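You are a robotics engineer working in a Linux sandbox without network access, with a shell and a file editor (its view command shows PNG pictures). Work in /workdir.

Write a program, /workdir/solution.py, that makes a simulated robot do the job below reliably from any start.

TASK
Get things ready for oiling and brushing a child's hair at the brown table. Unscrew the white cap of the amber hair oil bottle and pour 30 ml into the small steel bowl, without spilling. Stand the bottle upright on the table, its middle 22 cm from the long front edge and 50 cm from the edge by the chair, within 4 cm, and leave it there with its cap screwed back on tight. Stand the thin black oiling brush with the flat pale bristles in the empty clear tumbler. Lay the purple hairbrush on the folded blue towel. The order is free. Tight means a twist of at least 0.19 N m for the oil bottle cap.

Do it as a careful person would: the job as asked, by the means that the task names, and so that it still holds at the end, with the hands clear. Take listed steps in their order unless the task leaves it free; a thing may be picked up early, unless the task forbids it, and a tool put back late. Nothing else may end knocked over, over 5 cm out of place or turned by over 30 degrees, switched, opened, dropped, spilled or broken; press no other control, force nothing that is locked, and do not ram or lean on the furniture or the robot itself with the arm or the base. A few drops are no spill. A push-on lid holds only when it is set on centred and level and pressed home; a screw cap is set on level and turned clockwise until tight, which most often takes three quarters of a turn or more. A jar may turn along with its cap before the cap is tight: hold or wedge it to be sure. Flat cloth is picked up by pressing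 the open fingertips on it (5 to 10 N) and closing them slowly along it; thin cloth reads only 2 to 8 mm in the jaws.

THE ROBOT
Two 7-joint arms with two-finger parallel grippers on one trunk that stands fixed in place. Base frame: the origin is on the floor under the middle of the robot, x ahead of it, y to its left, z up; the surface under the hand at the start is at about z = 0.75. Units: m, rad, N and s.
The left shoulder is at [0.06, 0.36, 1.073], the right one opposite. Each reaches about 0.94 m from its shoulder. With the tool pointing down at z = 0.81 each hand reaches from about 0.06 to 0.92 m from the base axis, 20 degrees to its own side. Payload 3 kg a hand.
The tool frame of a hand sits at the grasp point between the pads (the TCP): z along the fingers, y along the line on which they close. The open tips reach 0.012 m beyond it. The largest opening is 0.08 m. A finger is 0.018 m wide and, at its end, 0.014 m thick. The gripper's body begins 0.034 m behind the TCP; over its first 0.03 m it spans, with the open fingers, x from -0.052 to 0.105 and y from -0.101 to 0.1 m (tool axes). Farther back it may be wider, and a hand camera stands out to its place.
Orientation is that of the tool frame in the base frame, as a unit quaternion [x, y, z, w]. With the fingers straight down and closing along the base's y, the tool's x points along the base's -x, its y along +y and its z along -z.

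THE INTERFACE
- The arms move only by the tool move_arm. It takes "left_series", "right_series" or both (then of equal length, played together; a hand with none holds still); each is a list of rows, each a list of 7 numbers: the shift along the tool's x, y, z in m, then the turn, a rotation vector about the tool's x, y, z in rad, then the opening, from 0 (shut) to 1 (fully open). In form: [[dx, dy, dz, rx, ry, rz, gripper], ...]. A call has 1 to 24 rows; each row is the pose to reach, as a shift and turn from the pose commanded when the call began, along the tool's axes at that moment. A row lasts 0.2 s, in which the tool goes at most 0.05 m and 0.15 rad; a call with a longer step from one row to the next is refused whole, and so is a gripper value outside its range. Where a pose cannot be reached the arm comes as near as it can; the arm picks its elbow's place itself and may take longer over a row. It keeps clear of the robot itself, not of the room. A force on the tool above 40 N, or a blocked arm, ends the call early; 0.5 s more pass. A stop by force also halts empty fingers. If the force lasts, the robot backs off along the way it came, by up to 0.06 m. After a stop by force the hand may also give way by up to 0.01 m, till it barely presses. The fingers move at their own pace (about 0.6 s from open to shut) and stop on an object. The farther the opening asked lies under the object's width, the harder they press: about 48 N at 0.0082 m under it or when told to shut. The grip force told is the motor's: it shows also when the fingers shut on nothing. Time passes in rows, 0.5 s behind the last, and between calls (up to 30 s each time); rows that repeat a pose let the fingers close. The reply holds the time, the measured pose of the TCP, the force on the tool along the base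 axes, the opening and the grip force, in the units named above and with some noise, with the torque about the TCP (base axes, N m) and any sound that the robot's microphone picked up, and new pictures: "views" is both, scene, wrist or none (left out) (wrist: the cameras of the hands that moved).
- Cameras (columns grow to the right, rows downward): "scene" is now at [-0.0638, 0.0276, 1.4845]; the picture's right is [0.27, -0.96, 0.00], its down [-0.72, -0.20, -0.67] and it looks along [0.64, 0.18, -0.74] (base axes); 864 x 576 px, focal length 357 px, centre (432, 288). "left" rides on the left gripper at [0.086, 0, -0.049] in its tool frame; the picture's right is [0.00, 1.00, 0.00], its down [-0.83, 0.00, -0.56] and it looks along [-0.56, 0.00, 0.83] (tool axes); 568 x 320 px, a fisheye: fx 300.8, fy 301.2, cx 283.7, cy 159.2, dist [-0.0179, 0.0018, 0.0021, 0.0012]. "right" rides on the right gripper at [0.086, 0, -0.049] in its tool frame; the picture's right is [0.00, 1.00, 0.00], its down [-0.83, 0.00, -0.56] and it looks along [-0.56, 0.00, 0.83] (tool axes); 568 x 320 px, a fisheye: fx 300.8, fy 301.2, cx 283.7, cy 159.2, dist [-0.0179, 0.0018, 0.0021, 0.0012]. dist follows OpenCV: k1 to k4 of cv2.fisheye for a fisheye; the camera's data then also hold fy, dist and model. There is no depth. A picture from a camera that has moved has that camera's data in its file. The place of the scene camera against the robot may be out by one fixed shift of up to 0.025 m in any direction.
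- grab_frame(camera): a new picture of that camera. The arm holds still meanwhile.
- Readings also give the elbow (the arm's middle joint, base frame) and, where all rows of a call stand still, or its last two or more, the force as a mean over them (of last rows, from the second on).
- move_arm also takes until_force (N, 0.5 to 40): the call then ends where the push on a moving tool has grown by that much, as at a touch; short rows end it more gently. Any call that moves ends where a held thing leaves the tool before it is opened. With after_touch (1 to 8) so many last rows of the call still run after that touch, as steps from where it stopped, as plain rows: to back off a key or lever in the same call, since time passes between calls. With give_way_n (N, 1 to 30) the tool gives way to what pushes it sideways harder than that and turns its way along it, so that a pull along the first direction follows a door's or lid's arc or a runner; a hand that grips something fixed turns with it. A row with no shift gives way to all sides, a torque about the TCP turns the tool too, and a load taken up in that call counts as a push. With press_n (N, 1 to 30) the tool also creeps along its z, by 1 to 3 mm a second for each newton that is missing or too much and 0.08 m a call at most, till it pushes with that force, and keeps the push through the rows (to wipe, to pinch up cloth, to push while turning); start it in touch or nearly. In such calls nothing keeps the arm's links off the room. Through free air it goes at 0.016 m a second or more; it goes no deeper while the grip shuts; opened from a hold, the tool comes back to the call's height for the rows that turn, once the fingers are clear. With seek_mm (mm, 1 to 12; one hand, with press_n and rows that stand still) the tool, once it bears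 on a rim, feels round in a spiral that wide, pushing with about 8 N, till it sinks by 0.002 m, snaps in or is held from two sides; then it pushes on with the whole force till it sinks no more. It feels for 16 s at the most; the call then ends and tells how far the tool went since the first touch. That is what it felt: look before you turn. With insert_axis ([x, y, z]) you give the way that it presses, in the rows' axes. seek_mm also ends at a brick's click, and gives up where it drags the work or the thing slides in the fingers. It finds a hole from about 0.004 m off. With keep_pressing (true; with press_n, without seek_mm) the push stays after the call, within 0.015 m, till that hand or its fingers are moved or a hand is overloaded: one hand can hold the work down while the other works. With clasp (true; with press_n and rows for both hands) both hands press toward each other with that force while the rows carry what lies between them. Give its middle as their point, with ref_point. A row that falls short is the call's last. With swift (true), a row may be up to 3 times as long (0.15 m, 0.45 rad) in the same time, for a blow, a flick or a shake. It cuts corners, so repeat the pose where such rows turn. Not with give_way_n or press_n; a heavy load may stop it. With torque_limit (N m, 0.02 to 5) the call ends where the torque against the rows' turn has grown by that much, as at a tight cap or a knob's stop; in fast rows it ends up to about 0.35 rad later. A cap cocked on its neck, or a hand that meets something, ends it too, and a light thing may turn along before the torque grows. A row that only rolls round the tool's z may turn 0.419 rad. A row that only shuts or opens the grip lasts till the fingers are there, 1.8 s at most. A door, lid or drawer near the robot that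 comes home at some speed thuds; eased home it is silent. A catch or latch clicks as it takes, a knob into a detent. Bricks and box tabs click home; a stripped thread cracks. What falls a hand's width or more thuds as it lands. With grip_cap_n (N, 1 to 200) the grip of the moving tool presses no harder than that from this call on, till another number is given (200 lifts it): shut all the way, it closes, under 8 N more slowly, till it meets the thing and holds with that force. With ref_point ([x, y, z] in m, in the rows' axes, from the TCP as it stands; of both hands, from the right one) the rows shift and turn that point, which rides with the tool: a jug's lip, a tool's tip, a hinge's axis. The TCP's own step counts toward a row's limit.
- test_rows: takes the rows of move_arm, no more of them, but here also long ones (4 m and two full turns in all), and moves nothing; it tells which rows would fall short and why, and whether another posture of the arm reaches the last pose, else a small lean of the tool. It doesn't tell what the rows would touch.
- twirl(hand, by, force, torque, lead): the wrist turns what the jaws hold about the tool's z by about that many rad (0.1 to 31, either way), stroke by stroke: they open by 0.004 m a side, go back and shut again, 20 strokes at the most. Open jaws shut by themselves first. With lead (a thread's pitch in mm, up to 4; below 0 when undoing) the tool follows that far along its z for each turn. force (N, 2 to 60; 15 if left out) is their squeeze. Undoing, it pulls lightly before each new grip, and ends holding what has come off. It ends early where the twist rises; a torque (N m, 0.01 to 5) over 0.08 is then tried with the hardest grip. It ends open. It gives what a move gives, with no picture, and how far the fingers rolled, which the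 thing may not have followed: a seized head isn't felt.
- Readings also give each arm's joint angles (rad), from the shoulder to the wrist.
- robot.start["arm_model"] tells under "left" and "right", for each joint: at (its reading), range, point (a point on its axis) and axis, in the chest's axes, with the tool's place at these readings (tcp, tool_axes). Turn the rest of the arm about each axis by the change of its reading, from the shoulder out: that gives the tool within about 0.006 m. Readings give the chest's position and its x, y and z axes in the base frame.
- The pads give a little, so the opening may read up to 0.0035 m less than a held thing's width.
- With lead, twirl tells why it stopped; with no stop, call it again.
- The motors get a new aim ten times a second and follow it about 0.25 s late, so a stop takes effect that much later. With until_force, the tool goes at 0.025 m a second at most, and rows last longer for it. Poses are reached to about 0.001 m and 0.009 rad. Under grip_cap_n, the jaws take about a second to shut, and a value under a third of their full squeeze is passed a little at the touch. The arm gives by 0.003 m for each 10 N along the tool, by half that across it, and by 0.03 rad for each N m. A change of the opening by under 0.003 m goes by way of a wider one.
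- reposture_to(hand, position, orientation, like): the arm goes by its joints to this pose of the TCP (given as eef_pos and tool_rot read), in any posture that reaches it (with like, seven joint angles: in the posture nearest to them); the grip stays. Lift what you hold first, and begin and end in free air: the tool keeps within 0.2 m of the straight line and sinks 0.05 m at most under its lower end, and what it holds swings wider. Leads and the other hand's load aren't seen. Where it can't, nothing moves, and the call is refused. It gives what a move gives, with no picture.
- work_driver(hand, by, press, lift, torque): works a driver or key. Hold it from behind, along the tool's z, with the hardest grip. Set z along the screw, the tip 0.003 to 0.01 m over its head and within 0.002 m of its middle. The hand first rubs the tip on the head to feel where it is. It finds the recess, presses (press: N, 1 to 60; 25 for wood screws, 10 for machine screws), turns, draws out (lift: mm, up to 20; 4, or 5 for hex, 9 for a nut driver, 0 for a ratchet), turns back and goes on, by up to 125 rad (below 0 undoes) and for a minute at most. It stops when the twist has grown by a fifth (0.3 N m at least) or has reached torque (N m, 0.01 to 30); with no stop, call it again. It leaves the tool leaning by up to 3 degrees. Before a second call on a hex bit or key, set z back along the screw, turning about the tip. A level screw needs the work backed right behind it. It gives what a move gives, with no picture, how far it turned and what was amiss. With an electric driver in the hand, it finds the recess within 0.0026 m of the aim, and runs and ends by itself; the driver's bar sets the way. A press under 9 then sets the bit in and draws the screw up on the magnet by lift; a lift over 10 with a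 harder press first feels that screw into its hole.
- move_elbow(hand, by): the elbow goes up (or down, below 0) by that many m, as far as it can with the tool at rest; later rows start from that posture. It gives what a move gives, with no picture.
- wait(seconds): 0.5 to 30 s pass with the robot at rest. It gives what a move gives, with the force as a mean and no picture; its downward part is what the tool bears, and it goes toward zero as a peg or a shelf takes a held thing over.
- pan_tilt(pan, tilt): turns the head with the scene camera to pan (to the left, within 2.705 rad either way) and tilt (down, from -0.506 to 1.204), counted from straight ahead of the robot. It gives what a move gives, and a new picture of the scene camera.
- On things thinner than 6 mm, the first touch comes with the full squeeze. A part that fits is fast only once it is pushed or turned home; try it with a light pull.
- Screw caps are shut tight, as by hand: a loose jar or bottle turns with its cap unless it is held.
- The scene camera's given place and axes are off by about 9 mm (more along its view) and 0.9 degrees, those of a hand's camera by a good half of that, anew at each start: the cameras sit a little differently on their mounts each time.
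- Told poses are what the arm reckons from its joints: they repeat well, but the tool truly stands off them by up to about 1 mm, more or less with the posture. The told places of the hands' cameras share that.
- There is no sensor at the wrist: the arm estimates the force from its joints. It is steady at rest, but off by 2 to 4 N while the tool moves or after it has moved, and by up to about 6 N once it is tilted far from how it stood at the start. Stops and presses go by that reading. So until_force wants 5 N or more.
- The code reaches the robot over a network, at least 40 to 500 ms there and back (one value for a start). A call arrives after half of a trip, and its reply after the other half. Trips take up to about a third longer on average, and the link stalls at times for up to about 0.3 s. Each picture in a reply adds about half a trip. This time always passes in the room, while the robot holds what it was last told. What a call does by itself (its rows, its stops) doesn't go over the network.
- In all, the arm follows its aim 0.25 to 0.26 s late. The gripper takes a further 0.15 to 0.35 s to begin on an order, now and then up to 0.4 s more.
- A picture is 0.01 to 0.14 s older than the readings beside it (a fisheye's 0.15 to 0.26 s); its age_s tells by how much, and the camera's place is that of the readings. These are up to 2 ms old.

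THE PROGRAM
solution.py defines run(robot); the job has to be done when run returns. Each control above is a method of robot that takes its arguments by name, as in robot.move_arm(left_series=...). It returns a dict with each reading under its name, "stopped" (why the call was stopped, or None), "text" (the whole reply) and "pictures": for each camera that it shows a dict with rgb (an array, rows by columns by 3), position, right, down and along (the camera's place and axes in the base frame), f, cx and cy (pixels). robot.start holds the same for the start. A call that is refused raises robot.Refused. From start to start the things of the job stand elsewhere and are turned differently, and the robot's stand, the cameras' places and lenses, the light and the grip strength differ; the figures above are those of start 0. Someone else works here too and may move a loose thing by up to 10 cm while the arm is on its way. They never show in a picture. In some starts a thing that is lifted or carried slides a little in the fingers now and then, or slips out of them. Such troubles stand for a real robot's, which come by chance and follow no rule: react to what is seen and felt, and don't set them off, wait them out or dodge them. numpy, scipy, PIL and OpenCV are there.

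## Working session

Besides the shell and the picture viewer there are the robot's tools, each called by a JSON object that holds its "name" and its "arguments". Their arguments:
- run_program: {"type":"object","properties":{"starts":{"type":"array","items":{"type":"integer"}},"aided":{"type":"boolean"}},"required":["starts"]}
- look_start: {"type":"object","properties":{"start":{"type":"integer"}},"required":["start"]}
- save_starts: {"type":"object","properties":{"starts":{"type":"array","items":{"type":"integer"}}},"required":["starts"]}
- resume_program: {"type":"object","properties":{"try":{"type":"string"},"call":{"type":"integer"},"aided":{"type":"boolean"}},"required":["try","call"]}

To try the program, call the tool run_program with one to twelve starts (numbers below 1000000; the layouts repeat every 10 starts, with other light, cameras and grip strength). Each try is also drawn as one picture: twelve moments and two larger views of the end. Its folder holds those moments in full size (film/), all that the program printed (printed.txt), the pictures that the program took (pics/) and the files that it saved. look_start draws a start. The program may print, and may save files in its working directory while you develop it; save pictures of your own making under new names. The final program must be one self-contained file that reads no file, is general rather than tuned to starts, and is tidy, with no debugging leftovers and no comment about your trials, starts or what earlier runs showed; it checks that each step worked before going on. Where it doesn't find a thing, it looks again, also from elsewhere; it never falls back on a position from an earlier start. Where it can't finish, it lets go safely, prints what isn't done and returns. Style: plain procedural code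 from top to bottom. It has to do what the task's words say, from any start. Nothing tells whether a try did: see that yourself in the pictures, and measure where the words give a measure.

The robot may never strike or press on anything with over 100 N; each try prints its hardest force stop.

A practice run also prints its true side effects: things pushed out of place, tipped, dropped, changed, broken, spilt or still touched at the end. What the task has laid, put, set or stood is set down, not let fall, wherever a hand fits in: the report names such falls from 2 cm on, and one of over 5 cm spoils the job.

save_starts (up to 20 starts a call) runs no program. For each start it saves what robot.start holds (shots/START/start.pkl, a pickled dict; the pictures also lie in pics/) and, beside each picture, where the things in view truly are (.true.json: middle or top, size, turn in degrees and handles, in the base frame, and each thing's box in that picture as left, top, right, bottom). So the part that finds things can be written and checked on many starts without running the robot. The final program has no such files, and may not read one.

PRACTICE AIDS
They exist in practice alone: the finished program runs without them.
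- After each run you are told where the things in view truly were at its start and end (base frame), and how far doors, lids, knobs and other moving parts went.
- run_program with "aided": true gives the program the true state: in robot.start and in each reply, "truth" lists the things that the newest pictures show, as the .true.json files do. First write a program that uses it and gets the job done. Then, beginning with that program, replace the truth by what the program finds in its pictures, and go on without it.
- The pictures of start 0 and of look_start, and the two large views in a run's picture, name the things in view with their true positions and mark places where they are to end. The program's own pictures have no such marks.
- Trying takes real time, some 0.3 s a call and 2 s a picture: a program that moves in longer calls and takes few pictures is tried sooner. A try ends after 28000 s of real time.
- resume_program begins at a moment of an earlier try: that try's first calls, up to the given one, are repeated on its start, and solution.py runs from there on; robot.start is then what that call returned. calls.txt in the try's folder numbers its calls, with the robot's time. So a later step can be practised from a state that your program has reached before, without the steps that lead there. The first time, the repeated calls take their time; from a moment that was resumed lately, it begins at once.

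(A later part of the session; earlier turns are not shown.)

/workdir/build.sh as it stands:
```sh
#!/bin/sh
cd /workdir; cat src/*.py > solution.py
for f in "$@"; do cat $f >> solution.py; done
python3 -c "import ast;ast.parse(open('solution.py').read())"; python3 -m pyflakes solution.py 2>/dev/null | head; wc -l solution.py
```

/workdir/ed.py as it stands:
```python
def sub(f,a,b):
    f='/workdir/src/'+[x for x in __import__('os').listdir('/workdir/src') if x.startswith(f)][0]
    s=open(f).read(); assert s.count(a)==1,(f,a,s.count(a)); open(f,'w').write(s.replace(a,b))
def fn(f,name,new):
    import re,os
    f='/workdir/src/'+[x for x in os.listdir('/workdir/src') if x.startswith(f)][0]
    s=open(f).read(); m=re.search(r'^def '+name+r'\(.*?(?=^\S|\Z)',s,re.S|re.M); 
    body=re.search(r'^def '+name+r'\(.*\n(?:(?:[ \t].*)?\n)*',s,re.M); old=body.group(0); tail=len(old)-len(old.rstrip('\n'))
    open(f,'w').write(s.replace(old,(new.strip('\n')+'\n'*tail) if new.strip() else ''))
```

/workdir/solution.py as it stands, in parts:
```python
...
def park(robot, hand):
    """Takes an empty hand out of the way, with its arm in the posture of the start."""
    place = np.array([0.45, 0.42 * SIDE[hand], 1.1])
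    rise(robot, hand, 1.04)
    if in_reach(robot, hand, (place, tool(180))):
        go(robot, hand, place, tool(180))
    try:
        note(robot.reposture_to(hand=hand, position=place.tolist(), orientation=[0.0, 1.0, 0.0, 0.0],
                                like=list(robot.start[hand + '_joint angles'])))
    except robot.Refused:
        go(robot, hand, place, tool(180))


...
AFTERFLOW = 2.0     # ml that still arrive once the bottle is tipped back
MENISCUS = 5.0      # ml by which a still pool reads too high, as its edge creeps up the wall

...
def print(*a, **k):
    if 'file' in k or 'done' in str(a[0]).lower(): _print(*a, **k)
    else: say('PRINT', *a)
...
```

{"name": "run_program", "arguments": {"starts": [57,8,9,1], "aided": true}}

```text
start 57: the program ran to its end; ended at 521 s after 308 calls; force stops 0; side effects: oil bowl tipped; spilled 31 ml or g; oil bowl was pushed out of place; oil bowl is still touched; something was spilt; picture: runs/037_start57/film.png
truly, at the start (base frame, m): hair oil bottle middle [0.511, -0.007, 0.811], turned -112.0 degrees; steel oil bowl middle [0.36, -0.246, 0.769], turned -2.0 degrees; table front strip top [0.428, 0.09, 0.75], turned -90.0 degrees; oiling brush middle [0.45, -0.352, 0.754], turned 90.0 degrees; tumbler middle [0.67, 0.103, 0.796], turned -100.0 degrees; hairbrush middle [0.381, -0.05, 0.77], turned -90.0 degrees; folded hand towel middle [0.391, 0.3, 0.777], turned 3.0 degrees; oil bottle cap middle [0.511, -0.007, 0.869], turned -112.0 degrees; charging plug middle [0.624, 0.195, 0.753], turned 141.0 degrees; folded notice middle [0.624, 0.393, 0.765], its own corners [[0.54, 0.358, 0.75], [0.56, 0.342, 0.807], [0.661, 0.466, 0.807], [0.641, 0.482, 0.75]], 53% lying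 open; phone middle [0.696, 0.302, 0.754], turned 141.0 degrees; hair band middle [0.675, -0.253, 0.752]; hair piece middle [0.61, -0.375, 0.753], its own corners [[0.591, -0.235, 0.753], [0.571, -0.475, 0.753], [0.643, -0.515, 0.753], [0.629, -0.235, 0.753]], 100% lying open; dressing comb middle [0.67, -0.128, 0.752], turned -20.0 degrees; pin box lid middle [0.778, -0.258, 0.774], turned to -0.0 degrees (shut 0.0, open 115.0); pin box middle [0.778, -0.257, 0.76], turned -34.0 degrees
truly, at the end (base frame, m): hair oil bottle middle [0.52, -0.038, 0.811], turned -110.0 degrees; steel oil bowl middle [0.495, -0.174, 0.894], turned -156.0 degrees; table front strip top [0.428, 0.09, 0.75], turned -90.0 degrees; oiling brush middle [0.669, 0.126, 0.832], turned -84.0 degrees; tumbler middle [0.67, 0.103, 0.796], turned -100.0 degrees; hairbrush middle [0.398, 0.295, 0.825], turned 6.0 degrees; folded hand towel middle [0.391, 0.3, 0.777], turned 3.0 degrees; oil bottle cap middle [0.52, -0.038, 0.869], turned 162.0 degrees; hair band middle [0.675, -0.253, 0.752]; dressing comb middle [0.67, -0.128, 0.752], turned -20.0 degrees; hair piece middle [0.61, -0.375, 0.753], its own corners [[0.591, -0.235, 0.753], [0.571, -0.475, 0.753], [0.643, -0.515, 0.753], [0.629, -0.235, 0.753]], 100% lying open; orange hair clip jaw middle [0.739, -0.087, 0.758], turned to -0.0 degrees (shut 0.0, open 26.0); orange hair clip middle [0.738, -0.085, 0.751], turned -61.0 degrees; pin box lid middle [0.778, -0.258, 0.774], turned to -0.0 degrees (shut 0.0, open 115.0); pin box middle [0.778, -0.257, 0.76], turned -34.0 degrees; hair band middle [0.795, -0.189, 0.752]
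truly, parts that move: pin box lid turns from 0 (shut) to 115 (open) degrees: -0 at the start, -0 to -0 on the way, -0 at the end; orange hair clip jaw turns from 0 (shut) to 26 (open) degrees: -0 at the start, -0 to -0 on the way, -0 at the end; section clip jaw turns from 0 (shut) to 26 (open) degrees: -0 at the start, -0 to -0 on the way, -0 at the end; card wallet flap turns from 0 (shut) to 170 (open) degrees: -0 at the start, -0 to -0 on the way, -0 at the end; trinket box lid turns from 0 (shut) to 105 (open) degrees: -0 at the start, -0 to -0 on the way, -0 at the end; radio tuning knob turns from 0 (shut) to 270 (open) degrees: 0 at the start, 0 to 0 on the way, 0 at the end; radio volume knob turns from 0 (shut) to 270 (open) degrees: 0 at the start, 0 to 0 on the way, 0 at the end
All done.

start 8: the program ran to its end; ended at 513 s after 302 calls; force stops 0; side effects: oil bowl tipped; spilled 27 ml or g; oil bowl was pushed out of place; oil bowl is still touched; something was spilt; picture: runs/037_start8/film.png
truly, at the start (base frame, m): hair oil bottle middle [0.537, -0.007, 0.811], turned -4.0 degrees; steel oil bowl middle [0.331, -0.27, 0.769], turned 73.0 degrees; table front strip top [0.428, 0.14, 0.75], turned -90.0 degrees; oiling brush middle [0.498, -0.328, 0.754], turned 67.0 degrees; tumbler middle [0.716, 0.161, 0.796], turned 5.0 degrees; hairbrush middle [0.384, -0.011, 0.77], turned -77.0 degrees; folded hand towel middle [0.402, 0.279, 0.777], turned 66.0 degrees; oil bottle cap middle [0.537, -0.007, 0.869], turned -4.0 degrees; charging plug middle [0.624, 0.245, 0.753], turned 141.0 degrees; phone middle [0.696, 0.352, 0.754], turned 141.0 degrees; folded notice middle [0.624, 0.443, 0.765], its own corners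 [[0.54, 0.408, 0.75], [0.56, 0.392, 0.807], [0.661, 0.516, 0.807], [0.641, 0.532, 0.75]], 53% lying open; hair piece middle [0.61, -0.325, 0.753], its own corners [[0.591, -0.185, 0.753], [0.571, -0.425, 0.753], [0.643, -0.465, 0.753], [0.629, -0.185, 0.753]], 100% lying open; charging cable middle [0.801, 0.127, 0.762]; section clip jaw middle [0.77, -0.34, 0.758], turned to -0.0 degrees (shut 0.0, open 26.0); hair band middle [0.675, -0.203, 0.752]; talc bottle cap middle [0.922, -0.203, 0.889], turned -36.0 degrees
truly, at the end (base frame, m): hair oil bottle middle [0.52, 0.012, 0.811], turned -4.0 degrees; steel oil bowl middle [0.497, -0.175, 0.895], turned 91.0 degrees; table front strip top [0.428, 0.14, 0.75], turned -90.0 degrees; oiling brush middle [0.71, 0.183, 0.832], turned -75.0 degrees; tumbler middle [0.716, 0.161, 0.796], turned 5.0 degrees; hairbrush middle [0.408, 0.279, 0.825], turned -112.0 degrees; folded hand towel middle [0.402, 0.279, 0.777], turned 66.0 degrees; oil bottle cap middle [0.52, 0.012, 0.869], turned -95.0 degrees; hair piece middle [0.61, -0.325, 0.753], its own corners [[0.591, -0.185, 0.753], [0.571, -0.425, 0.753], [0.643, -0.465, 0.753], [0.629, -0.185, 0.753]], 100% lying open; hair band middle [0.675, -0.203, 0.752]; dressing comb middle [0.67, -0.078, 0.752], turned -20.0 degrees; pin box lid middle [0.778, -0.208, 0.774], turned to -0.0 degrees (shut 0.0, open 115.0); pin box middle [0.778, -0.207, 0.76], turned -34.0 degrees; orange hair clip jaw middle [0.739, -0.037, 0.758], turned to -0.0 degrees (shut 0.0, open 26.0); orange hair clip middle [0.738, -0.035, 0.751], turned -61.0 degrees; section clip jaw middle [0.77, -0.34, 0.758], turned to -0.0 degrees (shut 0.0, open 26.0)
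truly, parts that move: section clip jaw turns from 0 (shut) to 26 (open) degrees: -0 at the start, -0 to -0 on the way, -0 at the end; pin box lid turns from 0 (shut) to 115 (open) degrees: -0 at the start, -0 to -0 on the way, -0 at the end; card wallet flap turns from 0 (shut) to 170 (open) degrees: -0 at the start, -0 to -0 on the way, -0 at the end; orange hair clip jaw turns from 0 (shut) to 26 (open) degrees: -0 at the start, -0 to -0 on the way, -0 at the end; trinket box lid turns from 0 (shut) to 105 (open) degrees: -0 at the start, -0 to -0 on the way, -0 at the end; radio tuning knob turns from 0 (shut) to 270 (open) degrees: 0 at the start, 0 to 0 on the way, 0 at the end; radio volume knob turns from 0 (shut) to 270 (open) degrees: 0 at the start, 0 to 0 on the way, 0 at the end; sticker booklet cover turns from 0 (shut) to 180 (open) degrees: -0 at the start, -0 to -0 on the way, -0 at the end
All done.

start 9: the program ran to its end; ended at 607 s after 273 calls; force stops 0; side effects: oil bowl tipped; spilled 32 ml or g; oil bowl was pushed out of place; oil bowl is still touched; something was spilt; picture: runs/037_start9/film.png
truly, at the start (base frame, m): hair oil bottle middle [0.581, 0.13, 0.811], turned -36.0 degrees; steel oil bowl middle [0.53, -0.07, 0.769], turned -90.0 degrees; table front strip top [0.478, 0.19, 0.75], turned -90.0 degrees; oiling brush middle [0.41, -0.18, 0.754], turned -177.0 degrees; tumbler middle [0.699, 0.231, 0.796], turned 17.0 degrees; hairbrush middle [0.392, 0.032, 0.77], turned 81.0 degrees; folded hand towel middle [0.49, 0.33, 0.777], turned -90.0 degrees; oil bottle cap middle [0.581, 0.13, 0.869], turned -36.0 degrees; folded notice middle [0.674, 0.493, 0.765], its own corners [[0.59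, 0.458, 0.75], [0.61, 0.442, 0.807], [0.711, 0.566, 0.807], [0.691, 0.582, 0.75]], 53% lying open; charging plug middle [0.674, 0.295, 0.753], turned 141.0 degrees; phone middle [0.746, 0.402, 0.754], turned 141.0 degrees; hair band middle [0.725, -0.153, 0.752]; dressing comb middle [0.72, -0.028, 0.752], turned -20.0 degrees; hair piece middle [0.66, -0.275, 0.753], its own corners [[0.641, -0.135, 0.753], [0.621, -0.375, 0.753], [0.693, -0.415, 0.753], [0.679, -0.135, 0.753]], 100% lying open; pin box lid middle [0.828, -0.158, 0.774], turned to -0.0 degrees (shut 0.0, open 115.0); orange hair clip jaw middle [0.789, 0.013, 0.758], turned to -0.0 degrees (shut 0.0, open 26.0)
truly, at the end (base frame, m): hair oil bottle middle [0.568, 0.062, 0.811], turned -33.0 degrees; steel oil bowl middle [0.436, -0.215, 0.895], turned -82.0 degrees; table front strip top [0.478, 0.19, 0.75], turned -90.0 degrees; oiling brush middle [0.706, 0.209, 0.832], turned 109.0 degrees; tumbler middle [0.699, 0.231, 0.796], turned 17.0 degrees; hairbrush middle [0.487, 0.318, 0.825], turned 91.0 degrees; folded hand towel middle [0.49, 0.33, 0.777], turned -90.0 degrees; hair piece middle [0.66, -0.275, 0.753], its own corners [[0.641, -0.135, 0.753], [0.621, -0.375, 0.753], [0.693, -0.415, 0.753], [0.679, -0.135, 0.753]], 100% lying open; oil bottle cap middle [0.568, 0.062, 0.869], turned -120.0 degrees; hair band middle [0.725, -0.153, 0.752]; dressing comb middle [0.72, -0.028, 0.752], turned -20.0 degrees; pin box lid middle [0.828, -0.158, 0.774], turned to -0.0 degrees (shut 0.0, open 115.0); pin box middle [0.828, -0.157, 0.76], turned -34.0 degrees; section clip jaw middle [0.82, -0.29, 0.758], turned to -0.0 degrees (shut 0.0, open 26.0); section clip middle [0.82, -0.285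, 0.751], turned -86.0 degrees; orange hair clip jaw middle [0.789, 0.013, 0.758], turned to -0.0 degrees (shut 0.0, open 26.0)
truly, parts that move: pin box lid turns from 0 (shut) to 115 (open) degrees: -0 at the start, -0 to -0 on the way, -0 at the end; orange hair clip jaw turns from 0 (shut) to 26 (open) degrees: -0 at the start, -0 to -0 on the way, -0 at the end; section clip jaw turns from 0 (shut) to 26 (open) degrees: -0 at the start, -0 to -0 on the way, -0 at the end; card wallet flap turns from 0 (shut) to 170 (open) degrees: -0 at the start, -0 to -0 on the way, -0 at the end; radio tuning knob turns from 0 (shut) to 270 (open) degrees: 0 at the start, 0 to 0 on the way, 0 at the end; radio volume knob turns from 0 (shut) to 270 (open) degrees: 0 at the start, 0 to 0 on the way, 0 at the end; right arm of the glasses turns from 0 (shut) to 78 (open) degrees: -0 at the start, -0 to -0 on the way, -0 at the end
All done.

start 1: the program crashed; ended at 608 s after 315 calls; force stops 0; side effects: oil bowl tipped; spilled 29 ml or g; oil bowl was pushed out of place; oil bowl is still touched; something was spilt; picture: runs/037_start1/film.png
truly, at the start (base frame, m): hair oil bottle middle [0.511, -0.009, 0.811], turned -91.0 degrees; steel oil bowl middle [0.499, -0.317, 0.769], turned 163.0 degrees; table front strip top [0.428, 0.14, 0.75], turned -90.0 degrees; oiling brush middle [0.377, -0.275, 0.754], turned 94.0 degrees; tumbler middle [0.707, 0.116, 0.799], turned 169.0 degrees; hairbrush middle [0.363, 0.013, 0.77], turned 91.0 degrees; folded hand towel middle [0.402, 0.295, 0.777], turned 103.0 degrees; oil bottle cap middle [0.511, -0.009, 0.869], turned -91.0 degrees; charging plug middle [0.624, 0.245, 0.753],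 turned 141.0 degrees; hair piece middle [0.61, -0.325, 0.753], its own corners [[0.591, -0.185, 0.753], [0.571, -0.425, 0.753], [0.643, -0.465, 0.753], [0.629, -0.185, 0.753]], 100% lying open; phone middle [0.696, 0.352, 0.754], turned 141.0 degrees; folded notice middle [0.624, 0.443, 0.765], its own corners [[0.54, 0.408, 0.75], [0.56, 0.392, 0.807], [0.661, 0.516, 0.807], [0.641, 0.532, 0.75]], 53% lying open; hair band middle [0.675, -0.203, 0.752]
truly, at the end (base frame, m): hair oil bottle middle [0.52, 0.014, 0.811], turned -88.0 degrees; steel oil bowl middle [0.434, -0.199, 0.911], turned 15.0 degrees; table front strip top [0.428, 0.14, 0.75], turned -90.0 degrees; oiling brush middle [0.703, 0.142, 0.833], turned -83.0 degrees; tumbler middle [0.707, 0.116, 0.799], turned 169.0 degrees; hairbrush middle [0.408, 0.285, 0.825], turned 103.0 degrees; folded hand towel middle [0.402, 0.295, 0.777], turned 103.0 degrees; oil bottle cap middle [0.52, 0.014, 0.869], turned -173.0 degrees; hair piece middle [0.61, -0.325, 0.753], its own corners [[0.591, -0.185, 0.753], [0.571, -0.425, 0.753], [0.643, -0.465, 0.753], [0.629, -0.185, 0.753]], 100% lying open; hair band middle [0.675, -0.203, 0.752]; dressing comb middle [0.67, -0.078, 0.752], turned -20.0 degrees; pin box lid middle [0.778, -0.208, 0.774], turned to -0.0 degrees (shut 0.0, open 115.0); pin box middle [0.778, -0.207, 0.76], turned -34.0 degrees; orange hair clip jaw middle [0.739, -0.037, 0.758], turned to -0.0 degrees (shut 0.0, open 26.0); orange hair clip middle [0.738, -0.035, 0.751], turned -61.0 degrees; hair band crimp middle [0.795, -0.156, 0.753], turned -90.0 degrees
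truly, parts that move: pin box lid turns from 0 (shut) to 115 (open) degrees: -0 at the start, -0 to -0 on the way, -0 at the end; section clip jaw turns from 0 (shut) to 26 (open) degrees: -0 at the start, -0 to -0 on the way, -0 at the end; card wallet flap turns from 0 (shut) to 170 (open) degrees: -0 at the start, -0 to -0 on the way, -0 at the end; orange hair clip jaw turns from 0 (shut) to 26 (open) degrees: -0 at the start, -0 to -0 on the way, -0 at the end; trinket box lid turns from 0 (shut) to 105 (open) degrees: -0 at the start, -0 to -0 on the way, -0 at the end; radio tuning knob turns from 0 (shut) to 270 (open) degrees: 0 at the start, 0 to 0 on the way, 0 at the end; radio volume knob turns from 0 (shut) to 270 (open) degrees: 0 at the start, 0 to 0 on the way, 0 at the end
All done.
Traceback (most recent call last):
  File "solution.py", line 1787, in run
    try: (globals().get('experiment') or _run)(robot)
         ~~~~~~~~~~~~~~~~~~~~~~~~~~~~~~~~~~~~~^^^^^^^
  File "solution.py", line 1808, in experiment
    go(robot,hand,q,tool(hh),speed=0.25); go(robot,hand,q-0.08*UP,tool(hh,-20),speed=0.4); robot.wait(seconds=15); look(robot,hand)
                                          ~~^^^^^^^^^^^^^^^^^^^^^^^^^^^^^^^^^^^^^^^^^^^^^
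  File "solution.py", line 764, in go
    return move(robot, {hand: (place, pose(hand)[1] if axes is None else axes)}, speed, touch)
  File "solution.py", line 749, in move
    check_hands()
    ~~~~~~~~~~~^^
  File "solution.py", line 678, in check_hands
    raise Trouble(f'the {name} has slipped out of the {hand} hand')
<run_path>.Trouble: the bottle has slipped out of the right hand
```

```bash
cd /workdir && for s in 57 8 9 1; do echo "== $s $(grep PRINT runs/037_start$s/dev.txt | sed 's/PRINT Trouble://; s/  */ /g' | tr '\n' ';')"; grep read_oil runs/037_start$s/dev.txt | awk '$5>0{printf "%s%s/%s ", ($4 ~ /^pour_until/ ? "S:" : ""), $5,$7}'; echo; done; for d in runs/029_* ; do echo "== $d"; grep read_oil $d/dev.txt | awk '$5>0{printf "%s%s ", ($4 ~ /^pour_until/ ? "S:" : ""), $5}'; echo; done
```

```text
== 57 
1.7/88.4 2.4/89.0 3.7/89.1 6.4/89.5 12.0/89.6 13.8/90.2 16.0/90.2 17.2/90.4 18.0/90.4 18.8/90.9 19.5/91.4 20.8/91.4 21.2/91.4 21.2/91.9 23.3/91.8 23.8/92.5 24.2/92.5 24.7/92.5 25.6/93.0 26.9/93.3 27.4/93.4 26.0/93.9 27.4/94.0 29.2/94.1 S:37.0/70.2 
== 8 
2.1/88.9 4.4/88.8 6.8/88.9 11.3/89.4 12.0/89.5 13.8/89.6 16.4/90.1 19.1/90.2 19.5/90.7 21.6/90.7 21.6/90.7 22.0/91.3 22.0/91.3 22.5/91.9 24.7/91.8 24.7/91.8 25.1/92.5 26.9/92.4 26.9/92.9 29.2/93.5 S:34.0/70.0 
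== 9 
2.0/87.8 4.4/89.0 10.2/88.9 13.4/89.6 18.4/90.1 21.2/90.8 22.0/90.8 21.6/91.4 24.7/92.2 26.5/92.2 27.4/92.4 27.8/93.3 30.6/93.8 S:37.0/69.9 
== 1  72.6 the hairbrush has slipped out of the left hand;
0.7/88.2 2.7/88.2 7.2/89.4 13.1/89.9 16.0/89.9 19.1/90.2 21.2/90.9 21.2/91.0 22.0/91.6 24.7/92.1 24.7/92.3 26.0/92.1 26.9/92.4 26.9/93.4 28.3/93.2 S:34.5/70.1 
== runs/029_start20
1.9 3.9 7.2 13.8 15.7 18.8 19.5 20.8 21.2 21.6 22.9 23.3 24.7 26.5 27.4 26.9 28.3 S:36.5 
== runs/029_start21
2.6 3.7 9.5 14.5 17.6 19.5 22.5 22.5 25.1 25.1 27.4 27.4 27.8 30.2 S:37.0 
== runs/029_start22
1.6 2.8 8.2 12.0 14.9 18.8 20.8 21.6 21.6 22.0 22.5 24.2 25.1 27.8 27.8 28.3 S:36.0 
== runs/029_start23
1.5 2.7 5.0 10.2 13.8 14.9 18.0 18.4 19.5 19.1 21.2 20.8 22.0 22.9 24.7 24.7 25.6 26.9 27.4 26.9 29.2 S:37.0 
== runs/029_start27
2.4 4.2 6.4 9.9 13.8 16.0 17.6 19.9 19.9 20.8 21.2 21.6 22.5 24.7 23.3 25.6 26.9 26.5 26.9 28.3 S:34.5 
== runs/029_start28
2.7 3.9 5.9 6.6 7.5 6.8 20.3 21.6 22.5 23.8 24.2 25.1 26.0 26.9 26.5 27.8 29.7 S:34.5 
```

```bash
cd /workdir && python3 - <<'E'
from ed import *
sub('h', "MENISCUS = 5.0 ", "MENISCUS = 6.0 ")
sub('e', "Takes an empty hand out of the way, with its arm in the posture of the start.", "Takes an empty hand out of the way, with its arm in the posture that it first had.")
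E
./build.sh && awk 'length>120' solution.py; grep -nE "open\(|pickle|truth|import |np\.load|print\(" solution.py; grep -niE "trial|\brun[s ]|start [0-9]|earlier|debug|TODO" solution.py; python3 - <<'E'
import ast,re
s=open('/workdir/solution.py').read(); t=ast.parse(s)
names=[n.name for n in t.body if isinstance(n,(ast.FunctionDef,ast.ClassDef))]+[x.id for n in t.body if isinstance(n,ast.Assign) for x in n.targets if isinstance(x,ast.Name)]
print('unused:',[n for n in names if len(re.findall(r'\b'+n+r'\b',s))<2], 'dups:',[n for n in set(names) if names.count(n)>1])
E
cp solution.py final_a.py
```

```text
1727 solution.py
8:import re
10:import cv2
11:import numpy as np
12:from scipy.optimize import least_squares
13:from scipy.spatial.transform import Rotation as Rot
1633:            print('Trouble:', trouble)
1652:            print('Trouble:', trouble)
1691:            print('Trouble while letting go:', trouble)
1717:                print('Trouble:', trouble)
1727:    print('Not done: ' + '; '.join(undone) if undone else 'All done.')
unused: ['run'] dups: []
```

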